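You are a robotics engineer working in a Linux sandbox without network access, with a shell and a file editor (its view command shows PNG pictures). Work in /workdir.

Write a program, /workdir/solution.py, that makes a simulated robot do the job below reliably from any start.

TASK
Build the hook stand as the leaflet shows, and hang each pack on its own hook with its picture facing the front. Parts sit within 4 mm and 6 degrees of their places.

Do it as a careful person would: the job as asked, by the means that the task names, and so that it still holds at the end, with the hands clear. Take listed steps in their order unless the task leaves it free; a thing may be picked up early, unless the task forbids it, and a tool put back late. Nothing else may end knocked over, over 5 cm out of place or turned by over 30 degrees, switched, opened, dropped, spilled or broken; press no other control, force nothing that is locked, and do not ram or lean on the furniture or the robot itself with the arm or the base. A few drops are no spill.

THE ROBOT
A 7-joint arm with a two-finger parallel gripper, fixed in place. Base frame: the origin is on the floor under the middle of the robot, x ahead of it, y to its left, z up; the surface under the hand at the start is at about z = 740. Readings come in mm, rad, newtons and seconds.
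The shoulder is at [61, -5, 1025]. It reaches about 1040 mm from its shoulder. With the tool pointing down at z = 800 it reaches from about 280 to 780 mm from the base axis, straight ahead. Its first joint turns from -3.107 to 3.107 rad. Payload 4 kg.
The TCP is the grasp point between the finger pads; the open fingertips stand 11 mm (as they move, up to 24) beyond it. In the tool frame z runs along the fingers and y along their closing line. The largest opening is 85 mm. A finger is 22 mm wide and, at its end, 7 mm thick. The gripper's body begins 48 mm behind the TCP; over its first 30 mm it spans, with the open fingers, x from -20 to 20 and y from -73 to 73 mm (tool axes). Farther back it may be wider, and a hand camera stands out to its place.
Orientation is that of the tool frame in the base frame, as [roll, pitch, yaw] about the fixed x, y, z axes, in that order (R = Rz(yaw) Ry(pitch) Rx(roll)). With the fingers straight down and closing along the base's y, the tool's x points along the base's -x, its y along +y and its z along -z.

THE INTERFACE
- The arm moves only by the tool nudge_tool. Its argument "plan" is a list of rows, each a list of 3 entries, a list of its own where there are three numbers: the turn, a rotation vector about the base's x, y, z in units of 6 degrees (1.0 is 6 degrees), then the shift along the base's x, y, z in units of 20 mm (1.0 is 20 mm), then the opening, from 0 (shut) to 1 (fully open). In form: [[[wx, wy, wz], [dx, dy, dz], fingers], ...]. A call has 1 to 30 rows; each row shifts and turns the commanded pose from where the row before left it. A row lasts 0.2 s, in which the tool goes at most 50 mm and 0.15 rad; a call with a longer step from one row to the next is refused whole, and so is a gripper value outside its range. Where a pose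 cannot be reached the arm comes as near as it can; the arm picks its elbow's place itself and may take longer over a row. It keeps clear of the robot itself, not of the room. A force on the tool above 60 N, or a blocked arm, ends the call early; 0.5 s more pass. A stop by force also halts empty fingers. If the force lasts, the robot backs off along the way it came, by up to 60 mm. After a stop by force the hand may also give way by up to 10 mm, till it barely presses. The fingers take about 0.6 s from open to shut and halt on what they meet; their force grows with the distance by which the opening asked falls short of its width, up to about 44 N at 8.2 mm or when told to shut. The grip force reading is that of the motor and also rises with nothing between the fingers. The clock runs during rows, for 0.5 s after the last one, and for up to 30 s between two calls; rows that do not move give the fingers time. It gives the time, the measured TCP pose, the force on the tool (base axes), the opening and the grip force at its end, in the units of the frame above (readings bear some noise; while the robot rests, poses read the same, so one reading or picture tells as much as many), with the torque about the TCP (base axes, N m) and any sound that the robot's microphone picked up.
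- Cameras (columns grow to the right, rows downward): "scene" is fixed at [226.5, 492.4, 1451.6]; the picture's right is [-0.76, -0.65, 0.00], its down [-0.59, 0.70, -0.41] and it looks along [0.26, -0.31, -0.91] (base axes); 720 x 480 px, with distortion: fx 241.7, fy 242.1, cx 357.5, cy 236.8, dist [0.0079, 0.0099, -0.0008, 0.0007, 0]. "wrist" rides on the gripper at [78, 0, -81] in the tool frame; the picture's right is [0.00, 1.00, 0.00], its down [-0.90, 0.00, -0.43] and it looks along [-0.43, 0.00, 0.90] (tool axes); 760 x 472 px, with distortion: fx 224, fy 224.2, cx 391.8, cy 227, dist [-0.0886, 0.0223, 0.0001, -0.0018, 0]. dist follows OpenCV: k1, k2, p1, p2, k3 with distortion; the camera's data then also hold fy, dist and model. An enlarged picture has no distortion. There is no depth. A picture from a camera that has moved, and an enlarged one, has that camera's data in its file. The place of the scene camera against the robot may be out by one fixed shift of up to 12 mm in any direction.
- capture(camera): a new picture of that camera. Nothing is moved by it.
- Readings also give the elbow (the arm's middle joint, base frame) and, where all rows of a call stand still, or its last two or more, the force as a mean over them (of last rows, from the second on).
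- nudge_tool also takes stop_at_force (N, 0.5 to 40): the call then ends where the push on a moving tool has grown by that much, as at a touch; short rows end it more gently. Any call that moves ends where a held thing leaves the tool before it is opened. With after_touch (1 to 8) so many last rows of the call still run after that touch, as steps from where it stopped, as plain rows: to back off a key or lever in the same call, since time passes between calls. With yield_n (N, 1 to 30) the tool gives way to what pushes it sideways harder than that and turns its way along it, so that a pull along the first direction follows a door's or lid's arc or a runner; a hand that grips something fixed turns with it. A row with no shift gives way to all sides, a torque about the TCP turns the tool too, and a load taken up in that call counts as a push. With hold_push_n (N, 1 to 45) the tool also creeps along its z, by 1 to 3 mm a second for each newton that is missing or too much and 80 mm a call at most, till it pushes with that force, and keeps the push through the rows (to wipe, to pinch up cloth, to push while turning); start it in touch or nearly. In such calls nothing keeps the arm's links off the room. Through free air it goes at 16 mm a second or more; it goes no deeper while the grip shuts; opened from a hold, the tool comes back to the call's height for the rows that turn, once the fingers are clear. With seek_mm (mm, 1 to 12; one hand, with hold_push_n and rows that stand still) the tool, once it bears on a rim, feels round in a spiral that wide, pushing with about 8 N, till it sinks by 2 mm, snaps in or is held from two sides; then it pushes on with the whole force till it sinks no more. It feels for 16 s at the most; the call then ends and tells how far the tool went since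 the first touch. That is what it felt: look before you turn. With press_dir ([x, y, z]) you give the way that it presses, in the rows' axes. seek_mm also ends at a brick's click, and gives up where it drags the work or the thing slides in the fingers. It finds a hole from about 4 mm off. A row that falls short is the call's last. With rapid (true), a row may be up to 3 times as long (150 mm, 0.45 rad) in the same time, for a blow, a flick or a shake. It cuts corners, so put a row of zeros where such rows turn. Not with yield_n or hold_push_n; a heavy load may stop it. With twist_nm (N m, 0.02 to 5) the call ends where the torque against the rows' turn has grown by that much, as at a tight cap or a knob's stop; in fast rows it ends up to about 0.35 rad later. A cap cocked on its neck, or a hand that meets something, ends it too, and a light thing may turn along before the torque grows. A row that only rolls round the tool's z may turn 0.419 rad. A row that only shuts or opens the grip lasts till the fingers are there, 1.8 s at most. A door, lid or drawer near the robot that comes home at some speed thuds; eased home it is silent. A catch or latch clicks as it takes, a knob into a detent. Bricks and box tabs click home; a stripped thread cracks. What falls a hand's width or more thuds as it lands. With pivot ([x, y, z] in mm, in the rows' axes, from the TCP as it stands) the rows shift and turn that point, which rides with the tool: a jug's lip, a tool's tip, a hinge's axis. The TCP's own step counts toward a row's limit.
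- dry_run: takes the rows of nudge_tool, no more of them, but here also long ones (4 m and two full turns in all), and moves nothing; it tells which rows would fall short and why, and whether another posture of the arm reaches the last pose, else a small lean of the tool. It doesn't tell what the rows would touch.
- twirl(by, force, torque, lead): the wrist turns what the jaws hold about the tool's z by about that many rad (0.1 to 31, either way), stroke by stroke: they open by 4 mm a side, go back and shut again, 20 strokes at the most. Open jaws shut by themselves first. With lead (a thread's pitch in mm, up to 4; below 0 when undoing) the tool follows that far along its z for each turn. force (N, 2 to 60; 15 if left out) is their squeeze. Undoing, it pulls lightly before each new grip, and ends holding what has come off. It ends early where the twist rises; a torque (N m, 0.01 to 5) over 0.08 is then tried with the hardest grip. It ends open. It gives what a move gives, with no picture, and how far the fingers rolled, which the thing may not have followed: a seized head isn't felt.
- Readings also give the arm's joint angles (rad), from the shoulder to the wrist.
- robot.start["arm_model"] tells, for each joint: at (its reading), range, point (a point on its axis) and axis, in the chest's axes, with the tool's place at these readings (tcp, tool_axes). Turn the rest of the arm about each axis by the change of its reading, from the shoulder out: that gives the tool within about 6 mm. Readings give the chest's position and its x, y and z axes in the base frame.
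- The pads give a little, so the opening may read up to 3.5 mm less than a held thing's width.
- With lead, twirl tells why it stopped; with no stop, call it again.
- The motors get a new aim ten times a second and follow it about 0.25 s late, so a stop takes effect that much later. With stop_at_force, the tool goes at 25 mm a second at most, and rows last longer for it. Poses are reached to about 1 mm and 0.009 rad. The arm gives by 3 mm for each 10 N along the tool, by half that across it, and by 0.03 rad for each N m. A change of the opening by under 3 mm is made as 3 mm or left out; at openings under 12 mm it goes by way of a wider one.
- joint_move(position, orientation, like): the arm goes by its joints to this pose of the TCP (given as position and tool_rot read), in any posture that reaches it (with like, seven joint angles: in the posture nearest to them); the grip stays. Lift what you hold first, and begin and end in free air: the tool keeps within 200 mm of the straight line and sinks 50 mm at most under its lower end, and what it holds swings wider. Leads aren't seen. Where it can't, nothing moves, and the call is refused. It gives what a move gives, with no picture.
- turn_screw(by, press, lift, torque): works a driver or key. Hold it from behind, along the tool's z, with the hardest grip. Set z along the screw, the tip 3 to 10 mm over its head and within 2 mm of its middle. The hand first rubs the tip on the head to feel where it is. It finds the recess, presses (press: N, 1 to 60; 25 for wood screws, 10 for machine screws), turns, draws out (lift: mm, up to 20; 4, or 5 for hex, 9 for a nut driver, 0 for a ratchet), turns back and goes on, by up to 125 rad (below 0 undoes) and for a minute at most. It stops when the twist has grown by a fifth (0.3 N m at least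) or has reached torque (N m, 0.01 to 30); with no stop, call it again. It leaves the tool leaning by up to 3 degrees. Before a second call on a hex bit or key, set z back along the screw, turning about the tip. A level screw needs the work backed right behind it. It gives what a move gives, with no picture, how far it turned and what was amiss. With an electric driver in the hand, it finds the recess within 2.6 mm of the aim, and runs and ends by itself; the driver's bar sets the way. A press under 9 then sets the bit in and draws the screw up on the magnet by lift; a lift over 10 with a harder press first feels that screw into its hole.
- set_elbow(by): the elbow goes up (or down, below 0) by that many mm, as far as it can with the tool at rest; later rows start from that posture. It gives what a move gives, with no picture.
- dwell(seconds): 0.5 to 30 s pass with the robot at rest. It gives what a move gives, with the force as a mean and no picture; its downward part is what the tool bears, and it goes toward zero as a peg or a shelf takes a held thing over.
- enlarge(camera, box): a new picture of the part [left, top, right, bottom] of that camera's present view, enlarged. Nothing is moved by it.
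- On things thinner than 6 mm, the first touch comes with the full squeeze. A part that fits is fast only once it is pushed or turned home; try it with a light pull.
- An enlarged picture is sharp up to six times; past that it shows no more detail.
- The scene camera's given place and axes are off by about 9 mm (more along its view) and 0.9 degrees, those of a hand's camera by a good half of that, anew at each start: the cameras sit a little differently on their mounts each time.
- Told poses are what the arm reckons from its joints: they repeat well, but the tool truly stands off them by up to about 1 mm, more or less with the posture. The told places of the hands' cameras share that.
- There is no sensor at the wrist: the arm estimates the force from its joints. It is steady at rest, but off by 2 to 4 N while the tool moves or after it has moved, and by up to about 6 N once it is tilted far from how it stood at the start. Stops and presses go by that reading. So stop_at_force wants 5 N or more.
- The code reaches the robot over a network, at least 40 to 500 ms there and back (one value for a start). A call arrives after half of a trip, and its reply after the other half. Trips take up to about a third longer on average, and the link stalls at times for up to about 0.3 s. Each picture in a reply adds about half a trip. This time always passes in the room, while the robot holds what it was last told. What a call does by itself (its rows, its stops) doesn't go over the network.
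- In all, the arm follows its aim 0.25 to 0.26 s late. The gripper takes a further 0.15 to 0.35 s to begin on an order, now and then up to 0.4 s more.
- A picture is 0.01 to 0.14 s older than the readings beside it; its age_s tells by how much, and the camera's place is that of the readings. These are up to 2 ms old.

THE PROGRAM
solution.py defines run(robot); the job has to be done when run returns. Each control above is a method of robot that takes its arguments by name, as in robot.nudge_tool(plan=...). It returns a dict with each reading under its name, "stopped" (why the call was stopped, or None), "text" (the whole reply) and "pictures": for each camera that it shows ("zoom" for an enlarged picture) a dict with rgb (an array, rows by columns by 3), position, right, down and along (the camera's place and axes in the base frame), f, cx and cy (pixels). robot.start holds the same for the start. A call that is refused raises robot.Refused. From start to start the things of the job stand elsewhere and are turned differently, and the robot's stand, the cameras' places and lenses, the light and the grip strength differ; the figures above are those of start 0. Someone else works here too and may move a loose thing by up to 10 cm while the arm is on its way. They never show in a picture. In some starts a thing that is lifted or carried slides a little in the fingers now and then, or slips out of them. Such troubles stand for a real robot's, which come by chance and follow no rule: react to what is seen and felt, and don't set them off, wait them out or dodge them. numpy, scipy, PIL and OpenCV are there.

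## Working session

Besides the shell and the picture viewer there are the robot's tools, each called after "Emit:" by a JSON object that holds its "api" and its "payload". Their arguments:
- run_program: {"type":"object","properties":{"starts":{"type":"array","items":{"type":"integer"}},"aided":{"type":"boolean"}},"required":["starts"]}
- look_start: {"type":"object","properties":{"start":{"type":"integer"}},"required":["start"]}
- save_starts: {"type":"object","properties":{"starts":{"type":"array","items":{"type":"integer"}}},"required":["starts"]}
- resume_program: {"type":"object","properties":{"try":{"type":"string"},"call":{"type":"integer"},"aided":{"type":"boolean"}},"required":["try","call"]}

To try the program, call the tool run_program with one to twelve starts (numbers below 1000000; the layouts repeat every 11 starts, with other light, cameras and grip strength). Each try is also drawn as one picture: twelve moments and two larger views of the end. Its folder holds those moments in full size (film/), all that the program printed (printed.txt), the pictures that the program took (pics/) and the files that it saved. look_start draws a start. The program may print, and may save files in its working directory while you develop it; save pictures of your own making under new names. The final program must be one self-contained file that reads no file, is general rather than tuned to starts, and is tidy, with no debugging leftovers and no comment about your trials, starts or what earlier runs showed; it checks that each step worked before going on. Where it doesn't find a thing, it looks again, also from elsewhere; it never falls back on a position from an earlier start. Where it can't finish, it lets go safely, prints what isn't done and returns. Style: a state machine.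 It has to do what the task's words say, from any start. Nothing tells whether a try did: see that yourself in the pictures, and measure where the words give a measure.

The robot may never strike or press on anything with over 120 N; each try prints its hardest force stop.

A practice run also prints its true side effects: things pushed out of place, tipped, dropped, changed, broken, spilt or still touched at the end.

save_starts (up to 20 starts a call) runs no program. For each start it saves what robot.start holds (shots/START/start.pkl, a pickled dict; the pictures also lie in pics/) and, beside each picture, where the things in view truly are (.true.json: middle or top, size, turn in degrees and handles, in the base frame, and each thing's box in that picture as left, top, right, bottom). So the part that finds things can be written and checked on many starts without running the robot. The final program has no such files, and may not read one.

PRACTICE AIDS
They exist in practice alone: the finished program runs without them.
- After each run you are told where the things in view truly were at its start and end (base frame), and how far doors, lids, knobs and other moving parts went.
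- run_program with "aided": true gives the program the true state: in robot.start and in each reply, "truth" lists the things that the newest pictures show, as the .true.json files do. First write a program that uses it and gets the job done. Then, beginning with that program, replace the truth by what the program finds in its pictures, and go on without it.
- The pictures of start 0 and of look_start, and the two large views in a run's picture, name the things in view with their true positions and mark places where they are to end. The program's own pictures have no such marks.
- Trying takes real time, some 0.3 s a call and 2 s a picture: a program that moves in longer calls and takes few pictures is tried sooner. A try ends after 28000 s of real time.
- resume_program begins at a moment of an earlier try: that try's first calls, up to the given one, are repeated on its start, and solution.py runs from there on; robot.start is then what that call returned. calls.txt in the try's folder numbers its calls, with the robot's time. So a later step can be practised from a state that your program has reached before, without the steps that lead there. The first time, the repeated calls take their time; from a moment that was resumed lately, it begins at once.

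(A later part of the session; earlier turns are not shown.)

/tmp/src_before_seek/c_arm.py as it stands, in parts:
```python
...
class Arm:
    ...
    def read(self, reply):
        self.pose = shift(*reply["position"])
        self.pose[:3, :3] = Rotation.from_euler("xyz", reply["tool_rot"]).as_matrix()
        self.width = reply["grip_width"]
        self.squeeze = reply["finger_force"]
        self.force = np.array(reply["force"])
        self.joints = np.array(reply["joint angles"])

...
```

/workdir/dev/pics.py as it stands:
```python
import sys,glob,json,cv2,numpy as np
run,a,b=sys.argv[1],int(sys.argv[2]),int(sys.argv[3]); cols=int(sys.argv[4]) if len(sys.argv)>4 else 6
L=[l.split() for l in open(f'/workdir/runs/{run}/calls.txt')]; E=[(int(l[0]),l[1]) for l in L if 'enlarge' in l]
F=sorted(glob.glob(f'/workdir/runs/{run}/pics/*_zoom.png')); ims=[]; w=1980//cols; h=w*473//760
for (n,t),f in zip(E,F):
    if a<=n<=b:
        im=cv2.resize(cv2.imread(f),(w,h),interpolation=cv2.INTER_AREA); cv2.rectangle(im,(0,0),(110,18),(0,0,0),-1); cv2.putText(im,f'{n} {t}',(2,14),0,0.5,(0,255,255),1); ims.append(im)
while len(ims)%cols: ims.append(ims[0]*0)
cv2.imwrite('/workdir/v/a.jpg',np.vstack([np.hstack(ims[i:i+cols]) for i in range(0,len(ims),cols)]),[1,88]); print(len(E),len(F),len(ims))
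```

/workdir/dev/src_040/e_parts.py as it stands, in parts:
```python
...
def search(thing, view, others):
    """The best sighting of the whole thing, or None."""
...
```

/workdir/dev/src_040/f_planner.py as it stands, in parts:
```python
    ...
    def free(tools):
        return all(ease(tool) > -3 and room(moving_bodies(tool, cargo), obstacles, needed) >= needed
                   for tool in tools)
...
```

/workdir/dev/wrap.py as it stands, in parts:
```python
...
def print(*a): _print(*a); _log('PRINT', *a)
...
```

View /workdir/v/b.jpg

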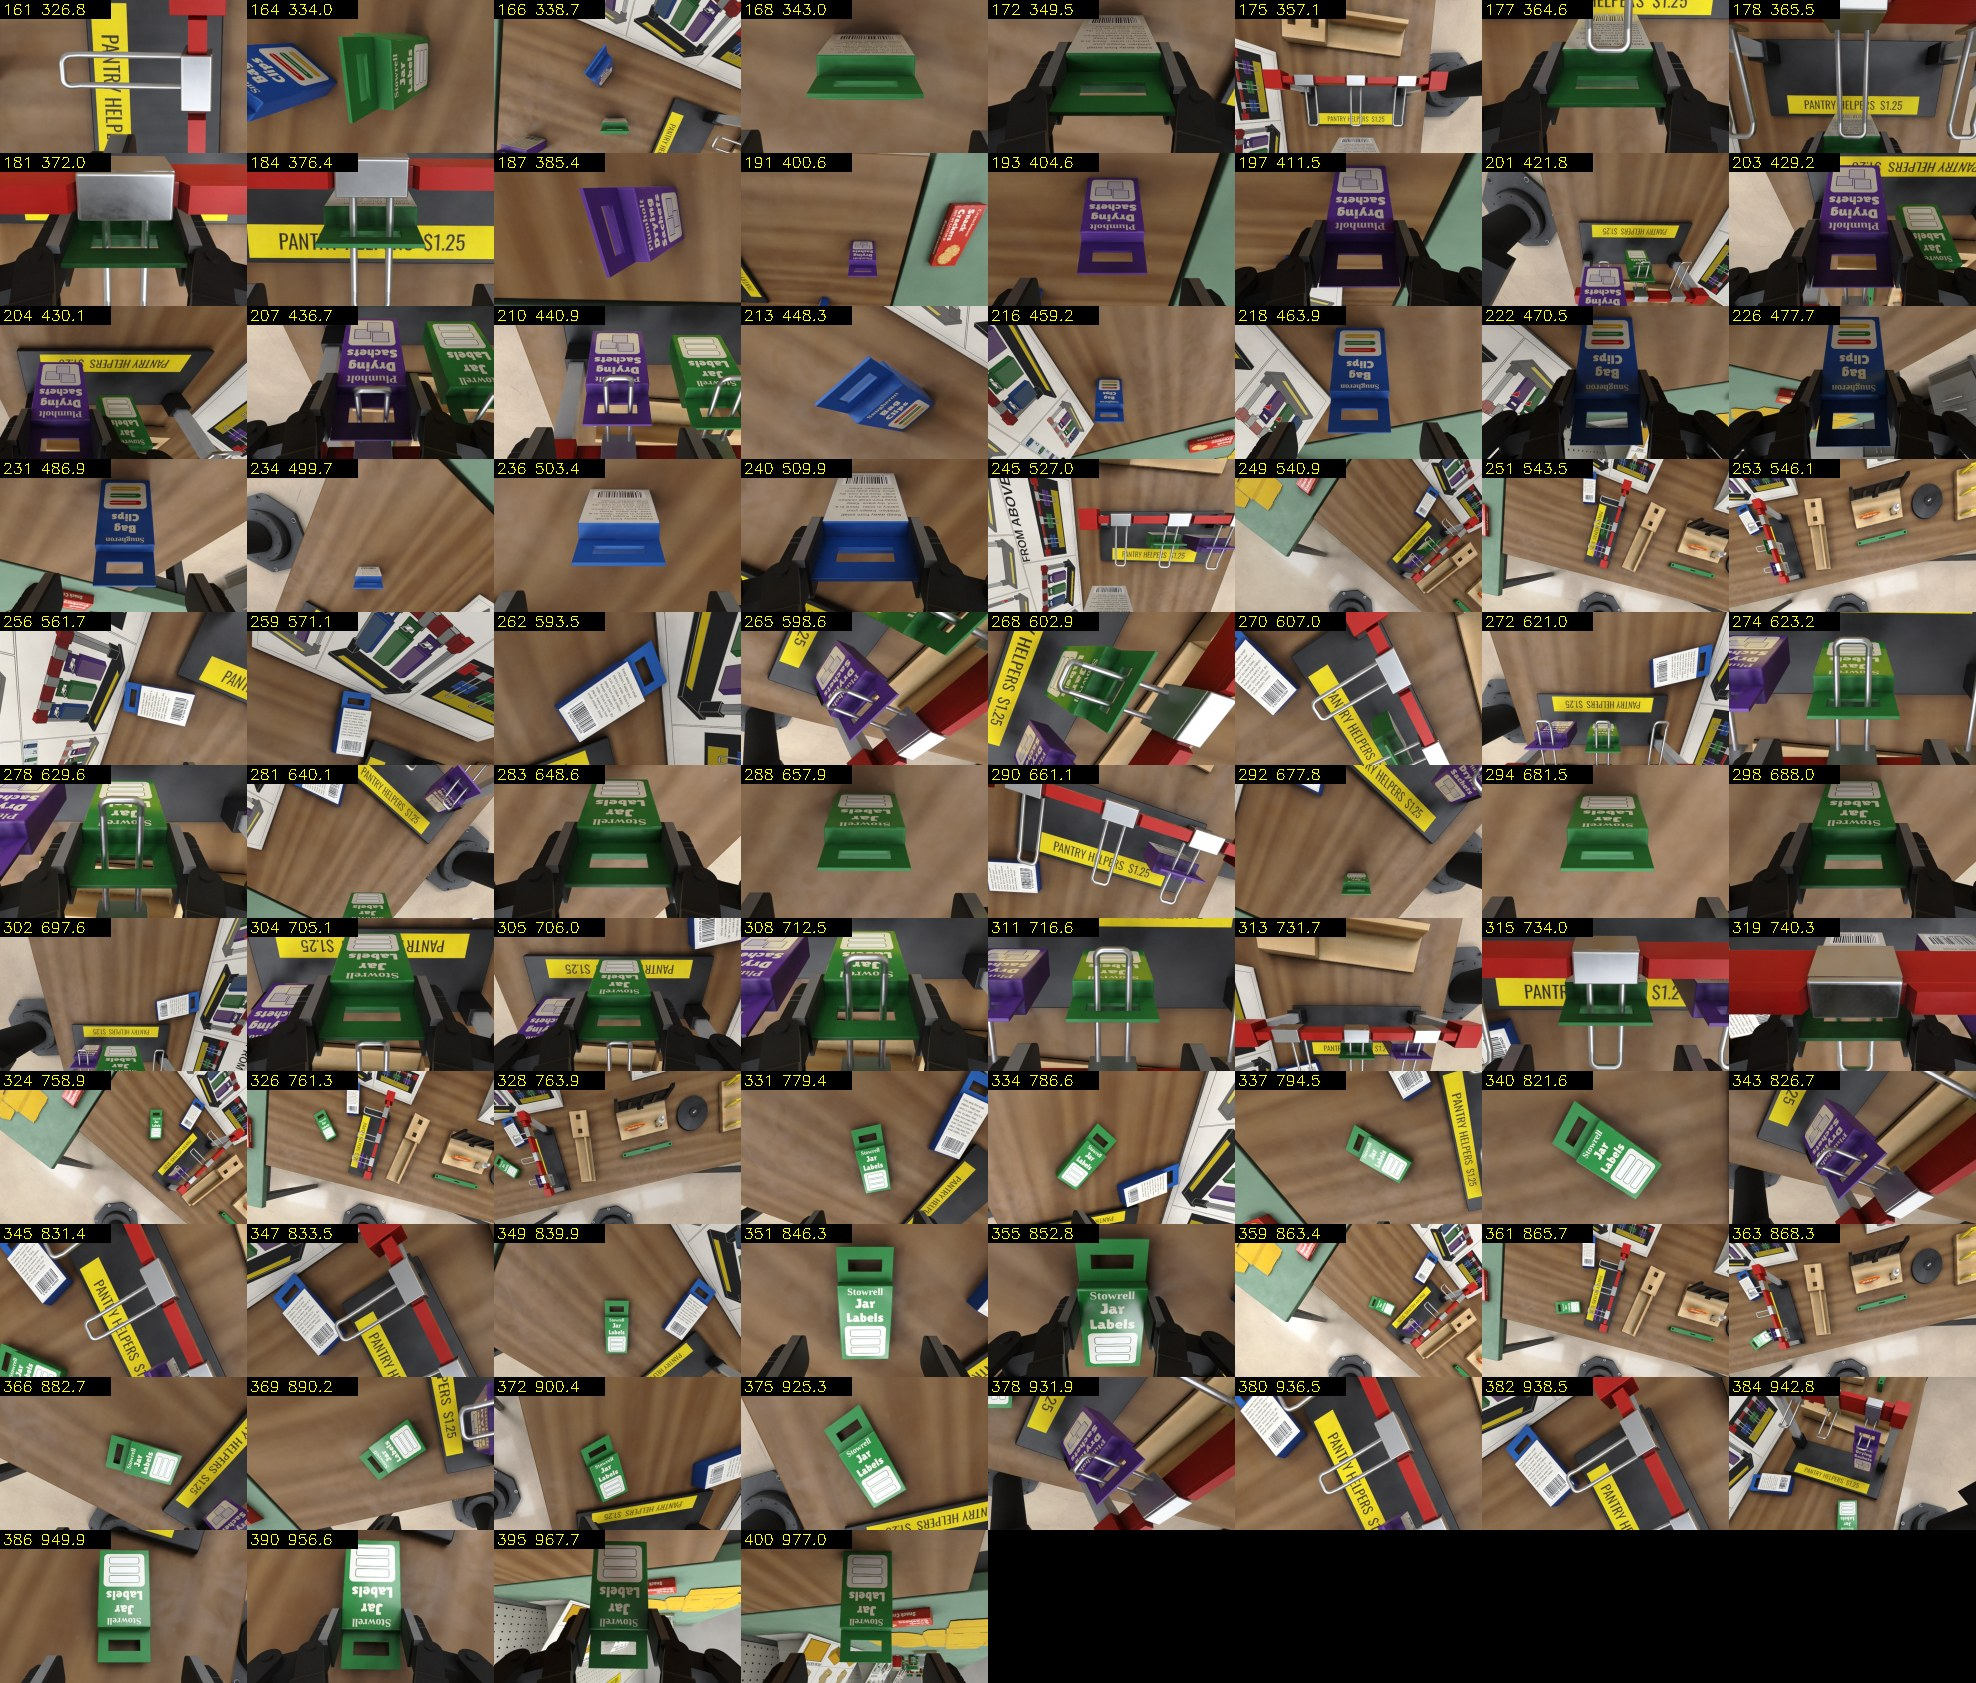

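View /workdir/v/a.jpg

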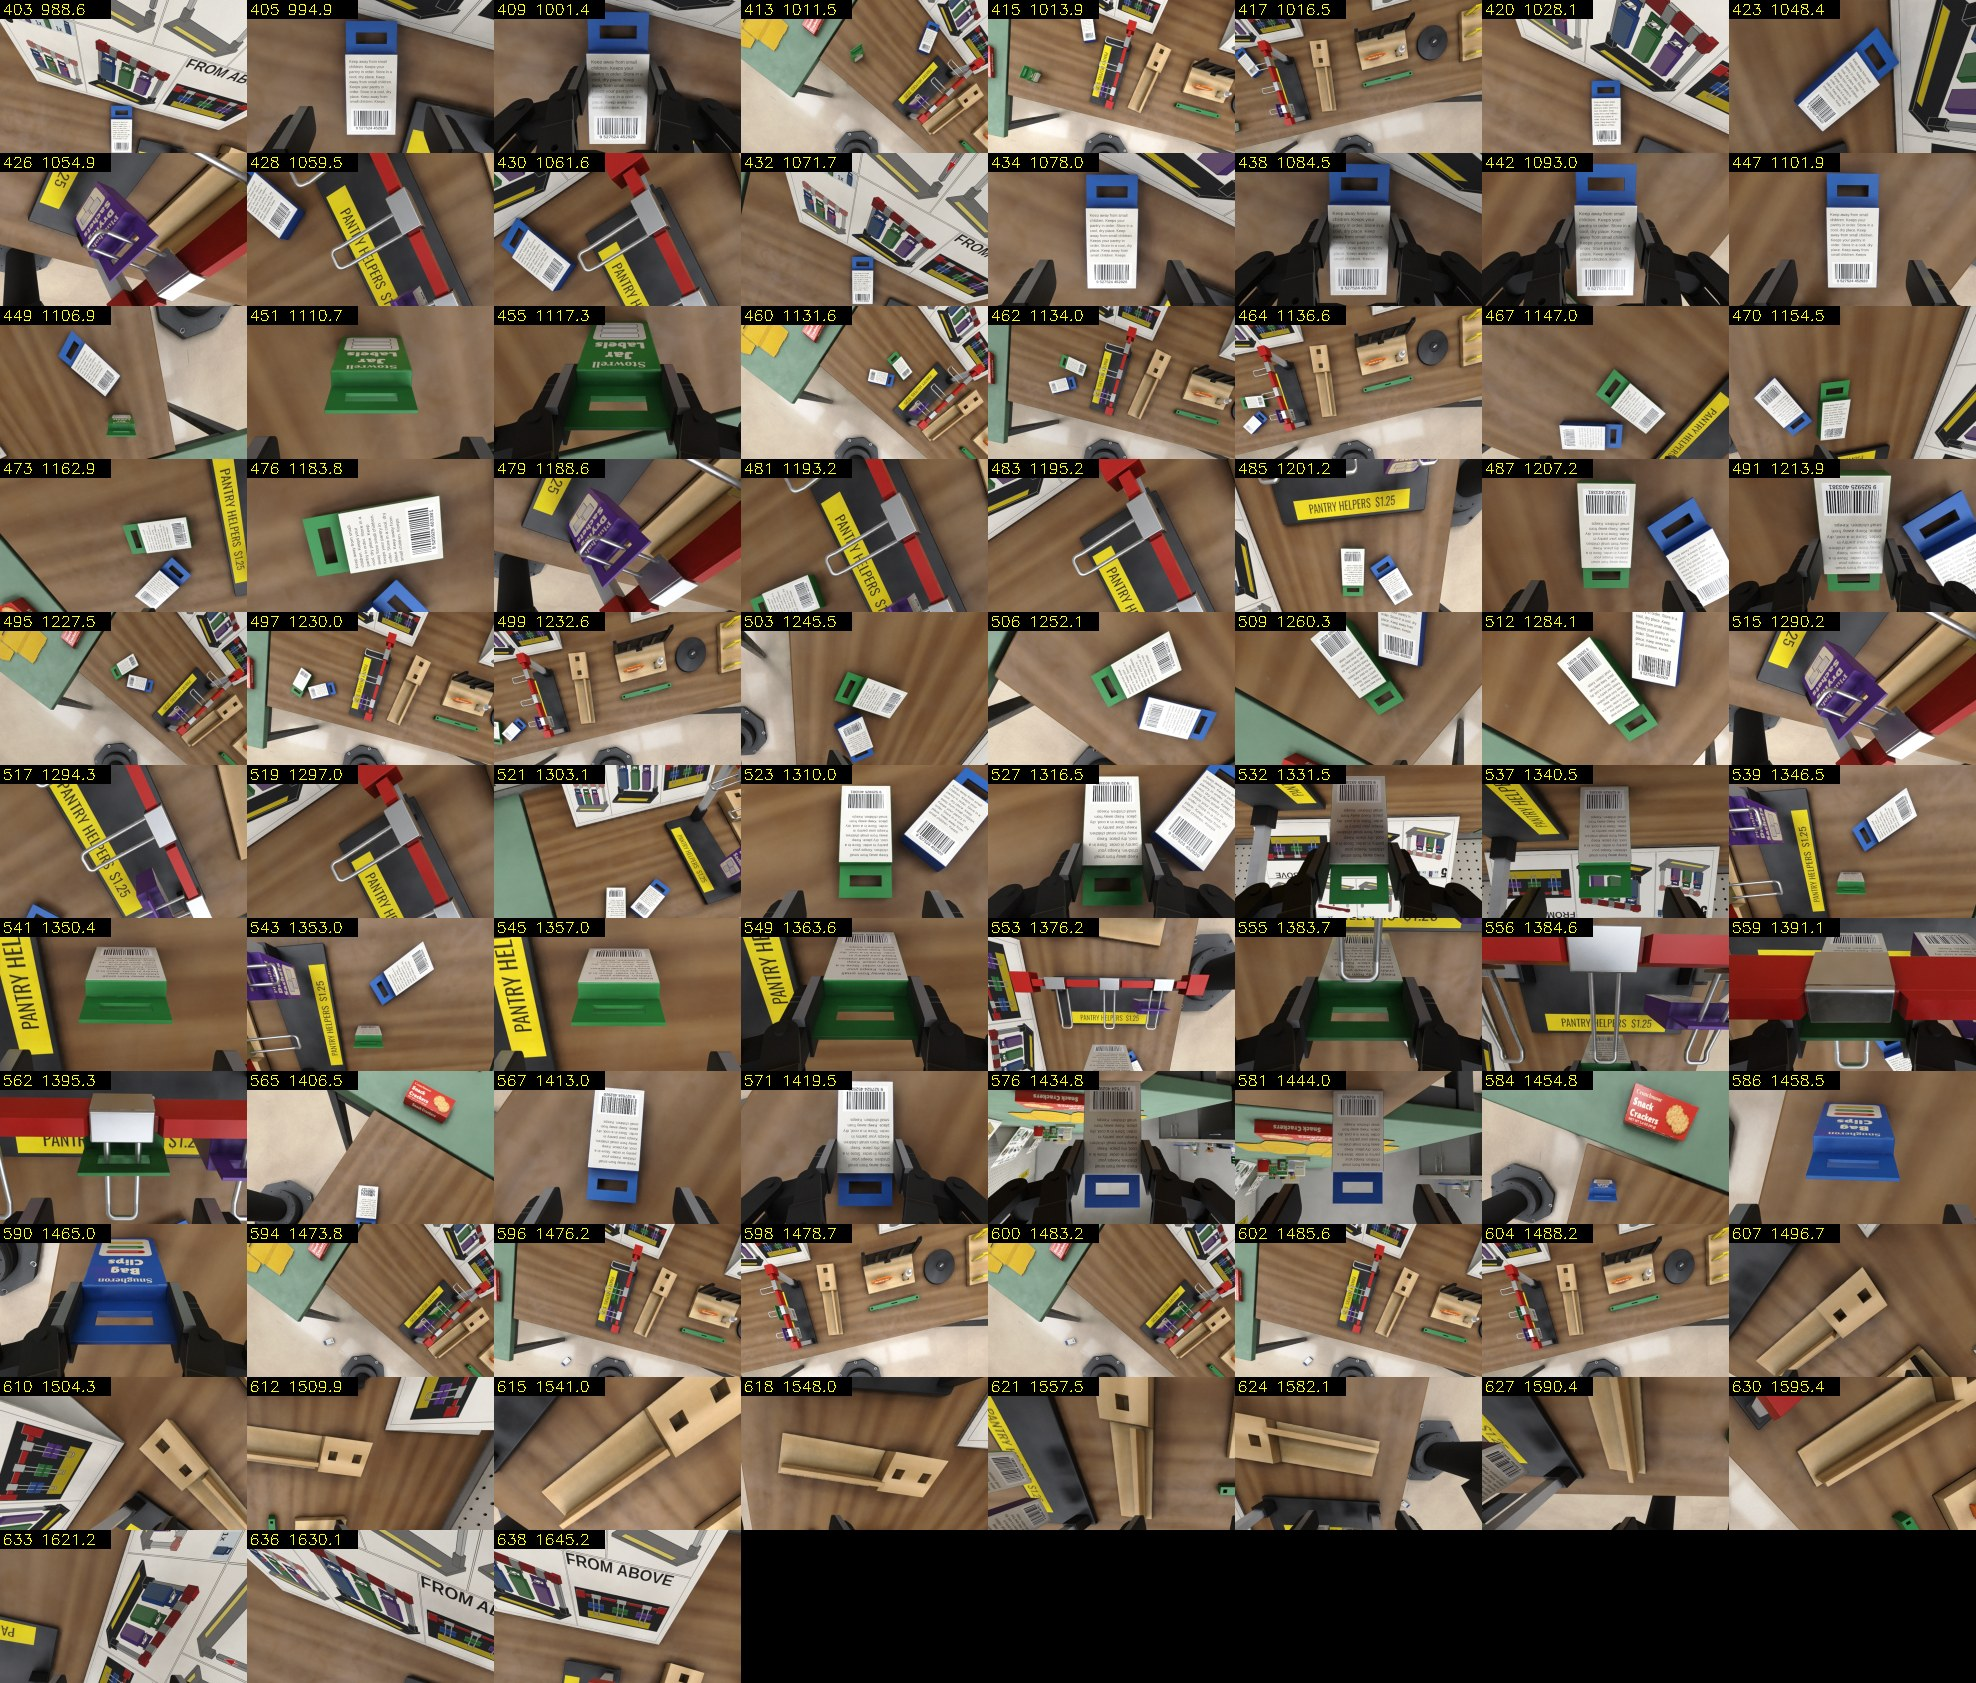

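```bash
cd /workdir && python3 - <<'E'
import glob,re,collections
tot=collections.Counter(); runs=0; per=[]
for d in sorted(glob.glob('runs/0[234]*_start*')):
    try: L=open(d+'/printed.txt').read().split('\n')
    except: continue
    runs+=1; c=collections.Counter(); forced=False
    for l in L:
        if l.startswith('FORCED'): forced=True; continue
        m=re.search(r'^(\w+): the (.*) has left',l)
        if m:
            if not forced: c[re.sub(r' \d|blue |green |purple ','',m[2])]+=1
            forced=False
    if c: print(d,dict(c))
    tot+=c
print(runs,tot)
E
sed -n '586,594p' runs/040_start103/calls.txt
cat > solution.py <<'E'
def run(robot):
    s = robot.start
    print({k: s[k] for k in ("time_s", "position", "force", "grip_width", "finger_force") if k in s})
    r = robot.dwell(seconds=1)
    print(r["text"])
    for i in range(6):
        r = robot.nudge_tool(plan=[[[0, 0, 0], [0, 0, 0.5], 43 / 85]] * 2)
        print({k: r[k] for k in ("time_s", "position", "force", "grip_width", "finger_force", "stopped")})
E
```

```text
runs/021_start10 {'post': 1, 'pack': 1}
runs/021_start8 {'pack': 1}
runs/021_start9 {'post': 2}
runs/022_start9 {'crossbar': 1}
runs/024_start34 {'crossbar': 1, 'pack': 1}
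runs/024_start37 {'pack': 1}
runs/024_start39 {'post': 1}
runs/031_start51 {'post': 2, 'pack': 1}
runs/032_start53 {'hook': 1}
runs/032_start54 {'post': 1, 'crossbar': 2, 'hook': 1}
runs/032_start56 {'hook': 1}
runs/034_start62 {'hook': 3}
runs/036_start64 {'post': 1}
runs/036_start65 {'hook': 1}
runs/036_start66 {'hook': 1}
runs/036_start69 {'hook': 2}
runs/036_start72 {'post': 1, 'crossbar': 1}
runs/036_start73 {'hook': 1, 'pack': 1}
runs/037_start65 {'post': 1}
runs/040_start102 {'hook': 1}
runs/040_start103 {'post': 1, 'pack': 7}
runs/040_start104 {'pack': 1}
66 Counter({'pack': 14, 'hook': 12, 'post': 11, 'crossbar': 5})
586 1458.5 s enlarge
587 1459.7 s nudge_tool
588 1463.5 s nudge_tool
589 1464.9 s nudge_tool
590 1465.0 s enlarge
591 1466.9 s nudge_tool
592 1468.9 s nudge_tool
593 1473.7 s nudge_tool
594 1473.8 s enlarge
```

Emit:
{"api": "resume_program", "payload": {"try": "040_start103", "call": 589}}

```text
start 103: the program ran to its end; ended at 1473 s after 7 calls; force stops 0; side effects: pack clips on the floor; picture: runs/041_start103/film.png
truly, at the start (base frame, mm): stand foot middle [376.0, 526.0, 761.0], turned -137.0 degrees; square post middle [591.0, 492.0, 823.0], turned -54.0 degrees; square post middle [552.0, 464.0, 823.0], turned -54.0 degrees; crossbar middle [99.0, 615.0, 752.0], turned 145.0 degrees; loop hook middle [503.0, 444.0, 771.0], turned -144.0 degrees; bag clip pack middle [320.0, 768.0, 792.0], turned 21.0 degrees; loop hook middle [456.0, 409.0, 771.0], turned -144.0 degrees; jar label pack middle [295.0, 668.0, 792.0], turned -29.0 degrees; loop hook middle [409.0, 375.0, 771.0], turned -144.0 degrees; drying sachet pack middle [110.0, 719.0, 792.0], turned -44.0 degrees; hook block middle [501.0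, 425.0, 762.0], turned -144.0 degrees; sale flash middle [670.0, 288.0, 783.0], turned -45.0 degrees; top rail middle [638.0, 199.0, 751.0], turned -45.0 degrees
truly, at the end (base frame, mm): stand foot middle [376.0, 526.0, 761.0], turned -137.0 degrees; square post middle [314.0, 423.0, 827.0], turned -47.0 degrees; square post middle [484.0, 579.0, 827.0], turned -47.0 degrees; crossbar middle [398.0, 502.0, 895.0], turned 43.0 degrees; loop hook middle [431.0, 574.0, 886.0], turned -137.0 degrees; bag clip pack middle [1.0, 413.0, 23.0], turned 142.0 degrees; loop hook middle [378.0, 525.0, 886.0], turned -137.0 degrees; jar label pack middle [377.0, 525.0, 836.0], turned -137.0 degrees; loop hook middle [324.0, 476.0, 886.0], turned -137.0 degrees; drying sachet pack middle [322.0, 478.0, 835.0], turned -138.0 degrees; snack box middle [-30.0, 825.0, 750.0], turned 48.0 degrees; yellow mailer right inner wall middle [-206.0, 792.0, 741.0], turned to 0.0 degrees (shut 90.0, open 0.0)
truly, parts that move: yellow mailer right inner wall turns from 90 (shut) to 0 (open) degrees: 0 at the start, 0 to 0 on the way, 0 at the end
{'time_s': 1464.9, 'position': [38.6, 679.6, 829.0], 'force': [0.9, -1.2, -0.6], 'grip_width': 45.6, 'finger_force': 5.7}
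time_s: 1466.5
position: [38.6, 679.6, 829.0]
tool_rot: [3.141, -0.002, 2.648]
force: [0.9, -1.1, -0.6]
mean force: [0.84, -1.13, -0.58]
wrist_torque: [0.25, 0.06, -0.03]
grip_width: 45.6
finger_force: 5.8
joint angles: [1.497, 1.126, -0.347, 0.712, 0.319, 1.339, 0.92]
elbow: [94.0, 377.0, 1208.0]
chest position: [0.0, -0.0, 1024.8]
chest axes: [[1.0, 0.0, 0.0], [0.0, 1.0, 0.0], [0.0, 0.0, 1.0]]
{'time_s': 1467.5, 'position': [38.9, 679.5, 848.7], 'force': [0.5, -0.6, -3.2], 'grip_width': 45.6, 'finger_force': 6.1, 'stopped': None}
{'time_s': 1468.6, 'position': [38.5, 679.7, 869.0], 'force': [0.6, -0.3, -3.1], 'grip_width': 45.6, 'finger_force': 5.8, 'stopped': None}
{'time_s': 1469.7, 'position': [38.7, 679.6, 889.3], 'force': [-0.2, 0.4, -3.3], 'grip_width': 45.6, 'finger_force': 6.4, 'stopped': None}
{'time_s': 1471.0, 'position': [38.7, 679.8, 909.4], 'force': [-0.4, 0.7, -3.2], 'grip_width': 42.4, 'finger_force': 0.0, 'stopped': 'stopped in row 2: the held thing left the tool; the commanded pose is now the measured one'}
{'time_s': 1472.0, 'position': [38.8, 679.6, 929.3], 'force': [-0.1, 0.2, -2.9], 'grip_width': 42.4, 'finger_force': 0.0, 'stopped': None}
{'time_s': 1473.2, 'position': [38.2, 679.7, 948.2], 'force': [0.7, -0.9, -2.8], 'grip_width': 42.4, 'finger_force': 0.0, 'stopped': None}
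```

```bash
cd /workdir && cp dev/cand_040.py solution.py
```

```text
(no output)
```

```bash
cd /workdir && cat > solution.py <<'E'
def run(robot):
    r = robot.nudge_tool(plan=[[[0, 0, 0], [0, 0, 0], 40 / 85]] * 3)
    print({k: r[k] for k in ("time_s", "position", "force", "grip_width", "finger_force", "stopped")})
    for i in range(9):
        r = robot.nudge_tool(plan=[[[0, 0, 0], [0, 0, 0.5], 40 / 85]] * 2)
        print({k: r[k] for k in ("time_s", "position", "force", "grip_width", "finger_force", "stopped")})
        if r["stopped"]:
            break
E
```

```text
(no output)
```

Emit:
{"api": "resume_program", "payload": {"try": "040_start103", "call": 589}}

```text
start 103: the program ran to its end; ended at 1476 s after 10 calls; force stops 0; side effects: pack clips is still touched; picture: runs/042_start103/film.png
truly, at the start (base frame, mm): stand foot middle [376.0, 526.0, 761.0], turned -137.0 degrees; square post middle [591.0, 492.0, 823.0], turned -54.0 degrees; square post middle [552.0, 464.0, 823.0], turned -54.0 degrees; crossbar middle [99.0, 615.0, 752.0], turned 145.0 degrees; loop hook middle [503.0, 444.0, 771.0], turned -144.0 degrees; bag clip pack middle [320.0, 768.0, 792.0], turned 21.0 degrees; loop hook middle [456.0, 409.0, 771.0], turned -144.0 degrees; jar label pack middle [295.0, 668.0, 792.0], turned -29.0 degrees; loop hook middle [409.0, 375.0, 771.0], turned -144.0 degrees; drying sachet pack middle [110.0, 719.0, 792.0], turned -44.0 degrees; hook block middle [501.0, 425.0, 762.0], turned -144.0 degrees; sale flash middle [670.0, 288.0, 783.0], turned -45.0 degrees; top rail middle [638.0, 199.0, 751.0], turned -45.0 degrees
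truly, at the end (base frame, mm): stand foot middle [376.0, 526.0, 761.0], turned -137.0 degrees; square post middle [314.0, 423.0, 827.0], turned -47.0 degrees; square post middle [484.0, 579.0, 827.0], turned -47.0 degrees; crossbar middle [398.0, 502.0, 895.0], turned 43.0 degrees; loop hook middle [431.0, 574.0, 886.0], turned -137.0 degrees; bag clip pack middle [38.0, 679.0, 963.0], turned -118.0 degrees; loop hook middle [378.0, 525.0, 886.0], turned -137.0 degrees; jar label pack middle [377.0, 525.0, 836.0], turned -137.0 degrees; loop hook middle [324.0, 476.0, 886.0], turned -137.0 degrees; drying sachet pack middle [322.0, 478.0, 835.0], turned -138.0 degrees; snack box middle [-30.0, 825.0, 750.0], turned 48.0 degrees; yellow mailer right inner wall middle [-206.0, 792.0, 741.0], turned to 0.0 degrees (shut 90.0, open 0.0); yellow mailer right wall top middle [-231.0, 816.0, 741.0], turned to 0.0 degrees (shut 90.0, open 0.0); yellow mailer right back ear middle [-196.0, 911.0, 741.0], turned to 0.0 degrees (shut 90.0, open 0.0); yellow mailer right outer wall middle [-255.0, 841.0, 741.0], turned to 0.0 degrees (shut 90.0, open 0.0); yellow mailer right lid wing middle [-138.0, 986.0, 741.0], turned to 0.0 degrees (shut 90.0, open 0.0)
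truly, parts that move: yellow mailer right inner wall turns from 90 (shut) to 0 (open) degrees: 0 at the start, 0 to 0 on the way, 0 at the end; yellow mailer right wall top turns from 90 (shut) to 0 (open) degrees: 0 at the start, 0 to 0 on the way, 0 at the end; yellow mailer right back ear turns from 90 (shut) to 0 (open) degrees: 0 at the start, 0 to 0 on the way, 0 at the end; yellow mailer right outer wall turns from 90 (shut) to 0 (open) degrees: 0 at the start, 0 to 0 on the way, 0 at the end; yellow mailer right lid wing turns from 90 (shut) to 0 (open) degrees: 0 at the start, 0 to 0 on the way, 0 at the end
{'time_s': 1466.3, 'position': [38.6, 679.6, 829.1], 'force': [0.8, -1.2, -0.5], 'grip_width': 45.2, 'finger_force': 15.5, 'stopped': None}
{'time_s': 1467.3, 'position': [39.0, 679.3, 849.0], 'force': [0.4, -0.5, -3.5], 'grip_width': 45.2, 'finger_force': 15.8, 'stopped': None}
{'time_s': 1468.3, 'position': [38.4, 679.5, 869.4], 'force': [0.0, 0.1, -3.3], 'grip_width': 45.2, 'finger_force': 15.5, 'stopped': None}
{'time_s': 1469.3, 'position': [38.3, 679.6, 888.9], 'force': [-0.5, 0.7, -2.9], 'grip_width': 45.2, 'finger_force': 16.1, 'stopped': None}
{'time_s': 1470.3, 'position': [38.6, 679.6, 909.4], 'force': [-0.5, 0.0, -4.2], 'grip_width': 45.2, 'finger_force': 15.6, 'stopped': None}
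{'time_s': 1471.3, 'position': [38.6, 679.4, 929.0], 'force': [0.3, 0.8, -2.9], 'grip_width': 45.2, 'finger_force': 15.4, 'stopped': None}
{'time_s': 1472.4, 'position': [38.6, 679.7, 949.1], 'force': [0.2, 0.2, -3.2], 'grip_width': 45.2, 'finger_force': 15.5, 'stopped': None}
{'time_s': 1473.4, 'position': [38.5, 678.7, 968.9], 'force': [0.7, -0.9, -3.5], 'grip_width': 45.2, 'finger_force': 15.7, 'stopped': None}
{'time_s': 1474.4, 'position': [38.4, 679.1, 988.3], 'force': [0.4, -0.6, -3.7], 'grip_width': 45.2, 'finger_force': 15.1, 'stopped': None}
{'time_s': 1475.5, 'position': [38.9, 678.9, 1000.1], 'force': [1.1, 0.2, -3.8], 'grip_width': 45.2, 'finger_force': 15.4, 'stopped': None}
```

```bash
cd /workdir && cp dev/cand_040.py solution.py
```

```text
(no output)
```

```bash
cd /workdir && cmp solution.py dev/cand_040.py && echo "solution.py = clean candidate"; python3 - <<'E'
import glob,re
rows=[]
for f in sorted(glob.glob('runs/0[23]*_start*/log.txt')):
    st='';full=0;pk=[];first=None
    for l in open(f):
        if re.match(r'[A-Z_]+ ',l) and not l.startswith('PRINT'): st=l.strip()
        m=re.search(r'#(\d+) t(\d+) .* w([\d.]+) f([\d.]+)',l)
        if m and st.startswith('GRIP'):
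            w,fo=float(m[3]),float(m[4])
            if 'pack' in st:
                if 44<w<47 and fo>1: pk.append(fo); first=first or (m[1],m[2])
            else: full=max(full,fo)
    if pk: rows.append((full,round(min(pk),1),round(max(pk),1),f.split('/')[1],first))
rows.sort()
for r in rows[:4]+rows[-5:]: print(r)
print(len(rows))
E
python3 - <<'E'
import json,glob
f=sorted(glob.glob('/workdir/shots/*/pics/*scene*.true.json'))[0]
d=json.load(open(f)); d=d if isinstance(d,list) else d.get('things',d)
print([t for t in d if 'pack' in t['name']][:1])
E
```

```text
solution.py = clean candidate
(22.3, 6.9, 8.2, '038_start77', ('230', '544'))
(22.5, 5.4, 6.7, '039_start81', ('287', '787'))
(22.5, 5.8, 6.4, '021_start3', ('174', '430'))
(23.3, 5.8, 7.1, '038_start76', ('219', '573'))
(39.4, 10.2, 13.3, '030_start39', ('677', '2712'))
(40.5, 8.9, 13.0, '021_start7', ('175', '392'))
(43.1, 7.3, 9.2, '022_start9', ('200', '476'))
(43.4, 8.0, 9.0, '039_start80', ('219', '505'))
(44.4, 7.4, 8.8, '023_start0', ('145', '364'))
28
[{'name': 'bag clip pack', 'centre': [57.0, 543.0, 792.0], 'size': [46.0, 22.0, 104.0], 'yaw': -35.0, 'tilt': 0, 'foot_top_z': [740.0, 844.0], 'box': [393, 400, 415, 439]}]
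```

```bash
cd /workdir && cat > solution.py <<'E'
def run(robot):
    keys = ("time_s", "grip_width", "finger_force", "stopped")
    print({k: robot.start[k] for k in keys if k in robot.start})
    for ask in (40, 37, 0):
        r = robot.nudge_tool(plan=[[[0, 0, 0], [0, 0, 0], ask / 85]] * 8)
        print(ask, {k: r[k] for k in keys}, [l for l in r["text"].split("\n") if "heard" in l])
    robot.dwell(seconds=10)
    robot.nudge_tool(plan=[[[0, 0, 0], [0, 0, 0], 68 / 85]] * 4)
    robot.nudge_tool(plan=[[[0, 0, 0], [0, 0, 0.5], 68 / 85]] * 8)
    robot.capture(camera="wrist")
E
```

```text
(no output)
```

Emit:
{"api": "resume_program", "payload": {"try": "039_start80", "call": 219}}

```text
start 80: the program ran to its end; ended at 526 s after 7 calls; force stops 0; side effects: pack sachets broken; picture: runs/043_start80/film.png
truly, at the start (base frame, mm): stand foot middle [460.0, 511.0, 761.0], turned 145.0 degrees; square post middle [673.0, 322.0, 823.0], turned -56.0 degrees; square post middle [633.0, 295.0, 823.0], turned -56.0 degrees; crossbar middle [309.0, 375.0, 752.0], turned -41.0 degrees; loop hook middle [582.0, 277.0, 771.0], turned -146.0 degrees; bag clip pack middle [202.0, 590.0, 792.0], turned -68.0 degrees; loop hook middle [534.0, 245.0, 771.0], turned -146.0 degrees; jar label pack middle [279.0, 615.0, 792.0], turned -25.0 degrees; loop hook middle [486.0, 213.0, 771.0], turned -146.0 degrees; drying sachet pack middle [266.0, 523.0, 792.0], turned -61.0 degrees; snack box middle [40.0, 684.0, 750.0], turned 48.0 degrees
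truly, at the end (base frame, mm): stand foot middle [452.0, 500.0, 761.0], turned 145.0 degrees; square post middle [337.0, 538.0, 827.0], turned -125.0 degrees; crossbar middle [431.0, 471.0, 895.0], turned -35.0 degrees; loop hook middle [391.0, 538.0, 888.0], turned 145.0 degrees; bag clip pack middle [202.0, 590.0, 792.0], turned -68.0 degrees; loop hook middle [508.0, 455.0, 888.0], turned 145.0 degrees; jar label pack middle [279.0, 615.0, 792.0], turned -25.0 degrees; loop hook middle [450.0, 496.0, 888.0], turned 145.0 degrees; drying sachet pack middle [266.0, 523.0, 792.0], turned -61.0 degrees; snack box middle [40.0, 684.0, 750.0], turned 48.0 degrees; leaflet middle [575.0, 683.0, 873.0], turned -45.0 degrees; hook block middle [579.0, 259.0, 762.0], turned -146.0 degrees; yellow mailer right inner wall middle [-136.0, 650.0, 741.0], turned to 0.0 degrees (shut 90.0, open 0.0)
truly, parts that move: yellow mailer right inner wall turns from 90 (shut) to 0 (open) degrees: 0 at the start, 0 to 0 on the way, 0 at the end; yellow mailer right back ear turns from 90 (shut) to 0 (open) degrees: 0 at the start, 0 to 0 on the way, 0 at the end; yellow mailer right lid wing turns from 90 (shut) to 0 (open) degrees: 0 at the start, 0 to 0 on the way, 0 at the end
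{'time_s': 504.6, 'grip_width': 45.2, 'finger_force': 8.1, 'stopped': None}
40 {'time_s': 506.9, 'grip_width': 44.7, 'finger_force': 22.3, 'stopped': None} []
37 {'time_s': 509.3, 'grip_width': 42.0, 'finger_force': 22.1, 'stopped': None} []
0 {'time_s': 511.6, 'grip_width': 39.1, 'finger_force': 37.3, 'stopped': None} ['heard: crack']
```

```bash
cd /workdir && cp dev/cand_040.py solution.py
```

```text
(no output)
```

```bash
cd /workdir && python3 - <<'E'
import glob,re
for f in sorted(glob.glob('runs/0[23]*_start*/log.txt')):
    st='';full=0;pk=[];thin=[];free=set()
    src=open(f[:-7]+'solution.py').read(); ask=re.findall(r'grasps\(46, ([\d.]+)',src)[:1]
    for l in open(f):
        if re.match(r'[A-Z_]+ ',l) and not l.startswith('PRINT'): st=l.strip()
        m=re.search(r'#(\d+) t(\d+) nudge n(\d+) .* w([\d.]+) f([\d.]+)',l)
        if m:
            w,fo=float(m[4]),float(m[5])
            if st.startswith('GRIP') and 'pack' in st:
                if 44<w<47 and fo>1 and m[3]=='2': pk.append((w,fo))
                if 19<w<24 and fo>1 and m[3]=='2': thin.append((w,fo))
                if 66<w<70: free.add(round(w-68,1))
            elif st.startswith('GRIP'): full=max(full,fo)
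    if pk: print(f.split('/')[1],ask,'full',full,'off',sorted(free)[:1],pk[:5],thin)
E
grep -n "squeeze" src/*.py
```

```text
020_start5 ['43'] full 33.3 off [-0.1] [(45.2, 8.9), (45.2, 8.6), (45.6, 8.8)] []
021_start10 ['43'] full 37.4 off [0.0] [(45.5, 8.0), (45.5, 7.2), (45.5, 7.6), (45.5, 7.5), (45.5, 7.4)] []
021_start3 ['43'] full 22.5 off [-0.1] [(45.5, 6.3), (45.5, 6.4), (45.5, 6.2), (45.5, 6.3)] []
021_start7 ['43'] full 40.5 off [0.0] [(45.1, 10.5), (45.1, 12.4), (45.1, 13.0), (45.1, 10.7)] []
021_start8 ['43'] full 26.1 off [-0.1] [(45.6, 4.6), (45.6, 5.5), (45.9, 5.8), (45.6, 4.9)] []
022_start9 ['43'] full 43.1 off [0.0] [(45.6, 9.2), (45.2, 7.3), (45.2, 8.5)] []
023_start0 ['43'] full 44.4 off [0.0] [(45.2, 8.7), (45.6, 7.4), (45.2, 8.8)] []
024_start34 ['43'] full 31.3 off [0.1] [(45.5, 6.1), (45.5, 5.7), (45.5, 6.7), (45.5, 6.1)] []
024_start35 ['43'] full 39.1 off [-0.4] [(45.3, 10.7), (45.3, 9.8), (45.3, 8.4), (45.3, 8.9)] []
024_start37 ['43'] full 37.4 off [0.0] [(45.6, 6.8), (45.6, 7.0), (45.6, 7.1), (45.6, 7.3), (45.6, 7.0)] []
030_start39 ['43'] full 39.4 off [0.0] [(45.4, 10.2), (45.4, 13.3), (45.7, 10.3)] [(21.6, 14.0), (21.6, 11.3)]
030_start41 ['43'] full 25.5 off [0.4] [(45.6, 5.1), (45.6, 5.0), (45.6, 4.3), (45.6, 5.5), (45.6, 4.8)] [(22.0, 5.5), (22.0, 5.0)]
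032_start53 ['43'] full 29.7 off [-0.4] [(45.6, 6.8), (45.6, 5.8), (45.6, 6.1)] []
032_start54 ['43'] full 37.3 off [0.0] [(45.6, 6.3), (45.6, 10.2), (45.6, 8.2), (45.6, 6.2), (45.6, 7.3)] []
032_start55 ['43'] full 29.3 off [0.0] [(45.1, 7.4), (45.6, 8.0), (45.6, 7.8), (45.6, 8.1), (45.6, 7.9)] []
032_start56 ['43'] full 36.6 off [0.0] [(45.6, 7.2), (45.2, 9.7), (45.6, 7.6)] []
034_start62 ['43'] full 24.2 off [-0.1] [(45.5, 6.2), (45.5, 6.7)] []
035_start63 ['43'] full 26.6 off [0.3] [(45.6, 5.2), (45.6, 5.2), (45.9, 5.3), (45.6, 5.0), (45.6, 7.2)] []
037_start65 ['43'] full 34.4 off [0.0] [(45.6, 6.4), (45.6, 7.1), (45.6, 6.8)] []
037_start69 ['43'] full 31.3 off [0.0] [(45.5, 6.5), (45.5, 5.6), (45.5, 6.6), (45.5, 5.7), (45.5, 6.0)] []
038_start75 ['43'] full 35.5 off [-0.1] [(45.5, 9.0), (45.5, 9.7), (45.5, 9.7)] []
038_start76 ['43'] full 23.3 off [-0.1] [(45.5, 6.5), (45.5, 7.1), (45.5, 6.4)] []
038_start77 ['43'] full 22.3 off [0.0] [(45.6, 7.3), (45.6, 7.8), (45.6, 8.2)] []
038_start78 ['43'] full 39.2 off [0.0] [(45.6, 8.4), (45.6, 7.9), (45.6, 7.8)] []
039_start79 ['43'] full 32.1 off [0.0] [(45.6, 8.1), (45.6, 8.6), (45.6, 9.0), (45.6, 8.6)] []
039_start80 ['43'] full 43.4 off [-0.1] [(45.2, 8.8), (45.2, 8.0), (45.2, 8.2), (45.2, 9.0)] []
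039_start81 ['43'] full 22.5 off [-0.2] [(45.4, 6.1), (45.4, 5.8), (45.4, 5.4), (45.4, 6.2), (45.4, 6.1)] [(21.8, 6.1)]
039_start88 ['43'] full 32.2 off [0.0] [(45.7, 9.3), (45.7, 8.9), (45.7, 8.3), (45.7, 9.1), (45.7, 9.0)] []
src/c_arm.py:73:        self.squeeze = reply["finger_force"]
```

```bash
cd /workdir && python3 dev/pics.py 040_start106 1 125 7; cp v/a.jpg v/b.jpg; cat dev/cover.py
```

```text
107 107 49
exec(open('/workdir/dev/t7.py').read().split("if __name__")[0])
from scipy.spatial import ConvexHull
COM={id(POST):(0,0,0),id(BAR):(0,0,12),id(PACK):(0,0,38),id(HOOK):(0,-12,-17)}
def rests(shape):
    H=ConvexHull(shape.points); com=np.array(COM[id(shape)],float); rng=np.random.default_rng(0); out=[]
    for d in unit(rng.normal(size=(150,3))):
        for k in range(400):
            h=(shape.points[H.vertices]-com)@d; w=np.exp((h-h.max())/0.15); p=(w@(shape.points[H.vertices]-com))/w.sum()
            d=unit(d-0.004*unit(p-(p@d)*d)*min(1,np.linalg.norm(p-(p@d)*d))*(6 if k<300 else 0.5))
        out.append(d if shape is HOOK else np.eye(3)[np.abs(d).argmax()]*np.sign(d[np.abs(d).argmax()]))
    return out
RESTS={}
def fallen(part,xy,rng,B):
    if id(part.shape) not in RESTS: RESTS[id(part.shape)]=rests(part.shape)
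    for _ in range(200):
        d=RESTS[id(part.shape)][rng.integers(150)]; T=np.eye(4); T[:3,:3]=Rotation.align_vectors([[0,0,-1]],[d])[0].as_matrix()
        b=Body(part.shape,turn(Z_AXIS,rng.uniform(0,360))@T); at=xy+rng.normal(size=2)*35
        b.pose=shift(*(at-b.middle[:2]),TABLE_Z-b.lowest)@b.pose
        loc=carry(inverse(B.foot.pose),b.middle)
        if abs(loc[0])<120 and abs(loc[1])<45: b.pose=shift(z=10.05)@b.pose
        wood=B.view.look_up(B.view.wood,b.corners)
        if all(b.clearance(o)>=0 for o in B.bodies(part)) and B.view.look_up(B.view.share('wood',TABLE_Z,B.bodies()),b.middle[None])>0.5: return b.pose,d
    return None,None
def samples():
    out=[]
    for s in range(11):
        B=bench_of(s); B.view.wood=B.view.share('wood',TABLE_Z); Pl=Planner(B); rng=np.random.default_rng(s)
        if not Pl.reach_test()(B.foot.pose,6):
            g=Pl.foot_goal(B.bodies(B.foot))
            for k in range(2): B.move(B.foot,Pl.drag(g).spot)
        for step in B.steps:
            for k in range(len(step)):
                parts=sorted([p for p in step if not p.home],key=lambda p:(p.slot!=1,radius_of(p.middle)))
                plan=None
                for part in parts:
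                    plan=Pl.fitting(part)
                    if plan: break
                slot=plan.slot if plan else B.free_slots(part)[0]; goal=B.place(part.kind,slot)
                a,b=part.middle[:2],Body(part.shape,B.way_to(goal,part.kind)[0]).middle[:2]
                for j in range(3):
                    u=np.clip(rng.uniform(-0.25,1.25),0,1); pose,d=fallen(part,a+u*(b-a),rng,B)
                    if pose is not None:
                        out.append(dict(s=s,name=part.name,u=u,down=d,state=[(t.name,pose if t is part else t.pose,None if t is part else t.holder and t.holder.name,t.slot,t.home) for t in B.things]))
                part.pose=goal; part.slot=slot; part.holder=B.foot; part.home=True
    return out
_B={}
def restore(c):
    if c['s'] not in _B: _B[c['s']]=bench_of(c['s'])
    B=_B[c['s']]; N={t.name:t for t in B.things}
    for n,p,h,slot,home in c['state']:
        t=N[n]; t.pose=p; t.holder=N.get(h); t.slot=slot; t.home=home; t.tries=0; t.facing_known=True; t.pushes=[]
    N[c['name']].tries=1
    if not hasattr(B,'first'): B.first=[Body(t.shape,t.pose) for t in bench_of(c['s']).bodies()]
    for p in B.view.pictures:
        if not hasattr(p,'fixed'): p._masks['wood']=np.maximum(p.mask('wood',B.view.white),1-uncovered(p,B.first)); p.fixed=1
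    return B,N[c['name']]
def routes(B,part,plan,Pl):
    g=plan.grasp; w=Pl.way_in(part,plan.slot,plan.spot); out=B.way_out(part)[0]@plan.twin; pose=part.pose@plan.twin
    a=route(around(bearing(B.foot.middle),440,1100)@HALF_TURN@POINT_DOWN,pose@g.pose@shift(z=-BACK_OFF),Cargo(plan.take,None),B.bodies())
    b=route(out@g.pose,w[0]@g.pose,Cargo(g.width,Body(part.shape,inverse(g.pose))),B.bodies(part))
    return ('' if a else '!hover')+('' if b else '!carry')
def chain(c):
    B,lost=restore(c); line=[]
    for t in B.things: t.urgent=t is lost
    job=Job.__new__(Job); job.bench=B; job.planner=Pl=Planner(B); job.view=B.view; job.load=None; job.straightened=True; B.foot.tries=9
    wanted=[p for p in B.parts if p.home]+[lost]
    for k in range(24):
        if all(p.home for p in wanted): return line
        state=job.choose(); part=job.part; plan=job.plan if part else None; tag='' if part is lost or not part else part.name[:2]+':'
        if state is State.PARK: return line+['NONE']
        if state is State.PUSH:
            d=plan.end[:3,3]-plan.start[:3,3]; part.pose=shift(*(d-7*unit(d)))@part.pose; low=Body(part.shape,shift(z=TABLE_Z-part.lowest)@part.pose)
            if low.clearance(B.foot)>0: part.pose=low.pose
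            part.tries+=1; line.append(tag+'push'); continue
        part.pose=part.pose@inverse(plan.twin)
        line.append(tag+('fit' if plan.slot is not None else 'down')+routes(B,part,plan,Pl))
        part.urgent=False; part.pose=Pl.way_in(part,plan.slot,plan.spot)[-1]; part.home=plan.slot is not None; part.holder=B.foot if part.home else None
        if part.home: part.slot=plan.slot
        if part.kind is HOOK_KIND and abs(part.pose[2,1]+0.927)<0.01: part.pose=part.pose@turn(X_AXIS,22); part.pose=shift(z=TABLE_Z-part.lowest)@part.pose; line.append('topple')
    return line+['LOOP']
if __name__=='__main__':
    if sys.argv[1]=='make': S=samples(); pickle.dump(S,open('/workdir/dev/cover.pkl','wb')); print(len(S)); sys.exit()
    S=pickle.load(open('/workdir/dev/cover.pkl','rb')); idx=range(int(sys.argv[1]),len(S),2) if len(sys.argv)==2 else map(int,sys.argv[2:])
    for i in idx:
        c=S[i]; t0=time.time(); r=chain(c); B,part=restore(c)
        print(i,c['s'],c['name'],'>'.join(r),f"r{radius_of(part.middle):.0f}",'down',c['down'].round(1),'foot',carry(inverse(B.foot.pose),part.middle).round(),'near',[(getattr(o,'name','leaf'),round(part.clearance(o))) for o in B.bodies(part) if part.clearance(o)<20],f'{time.time()-t0:.0f}s',flush=True)
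```

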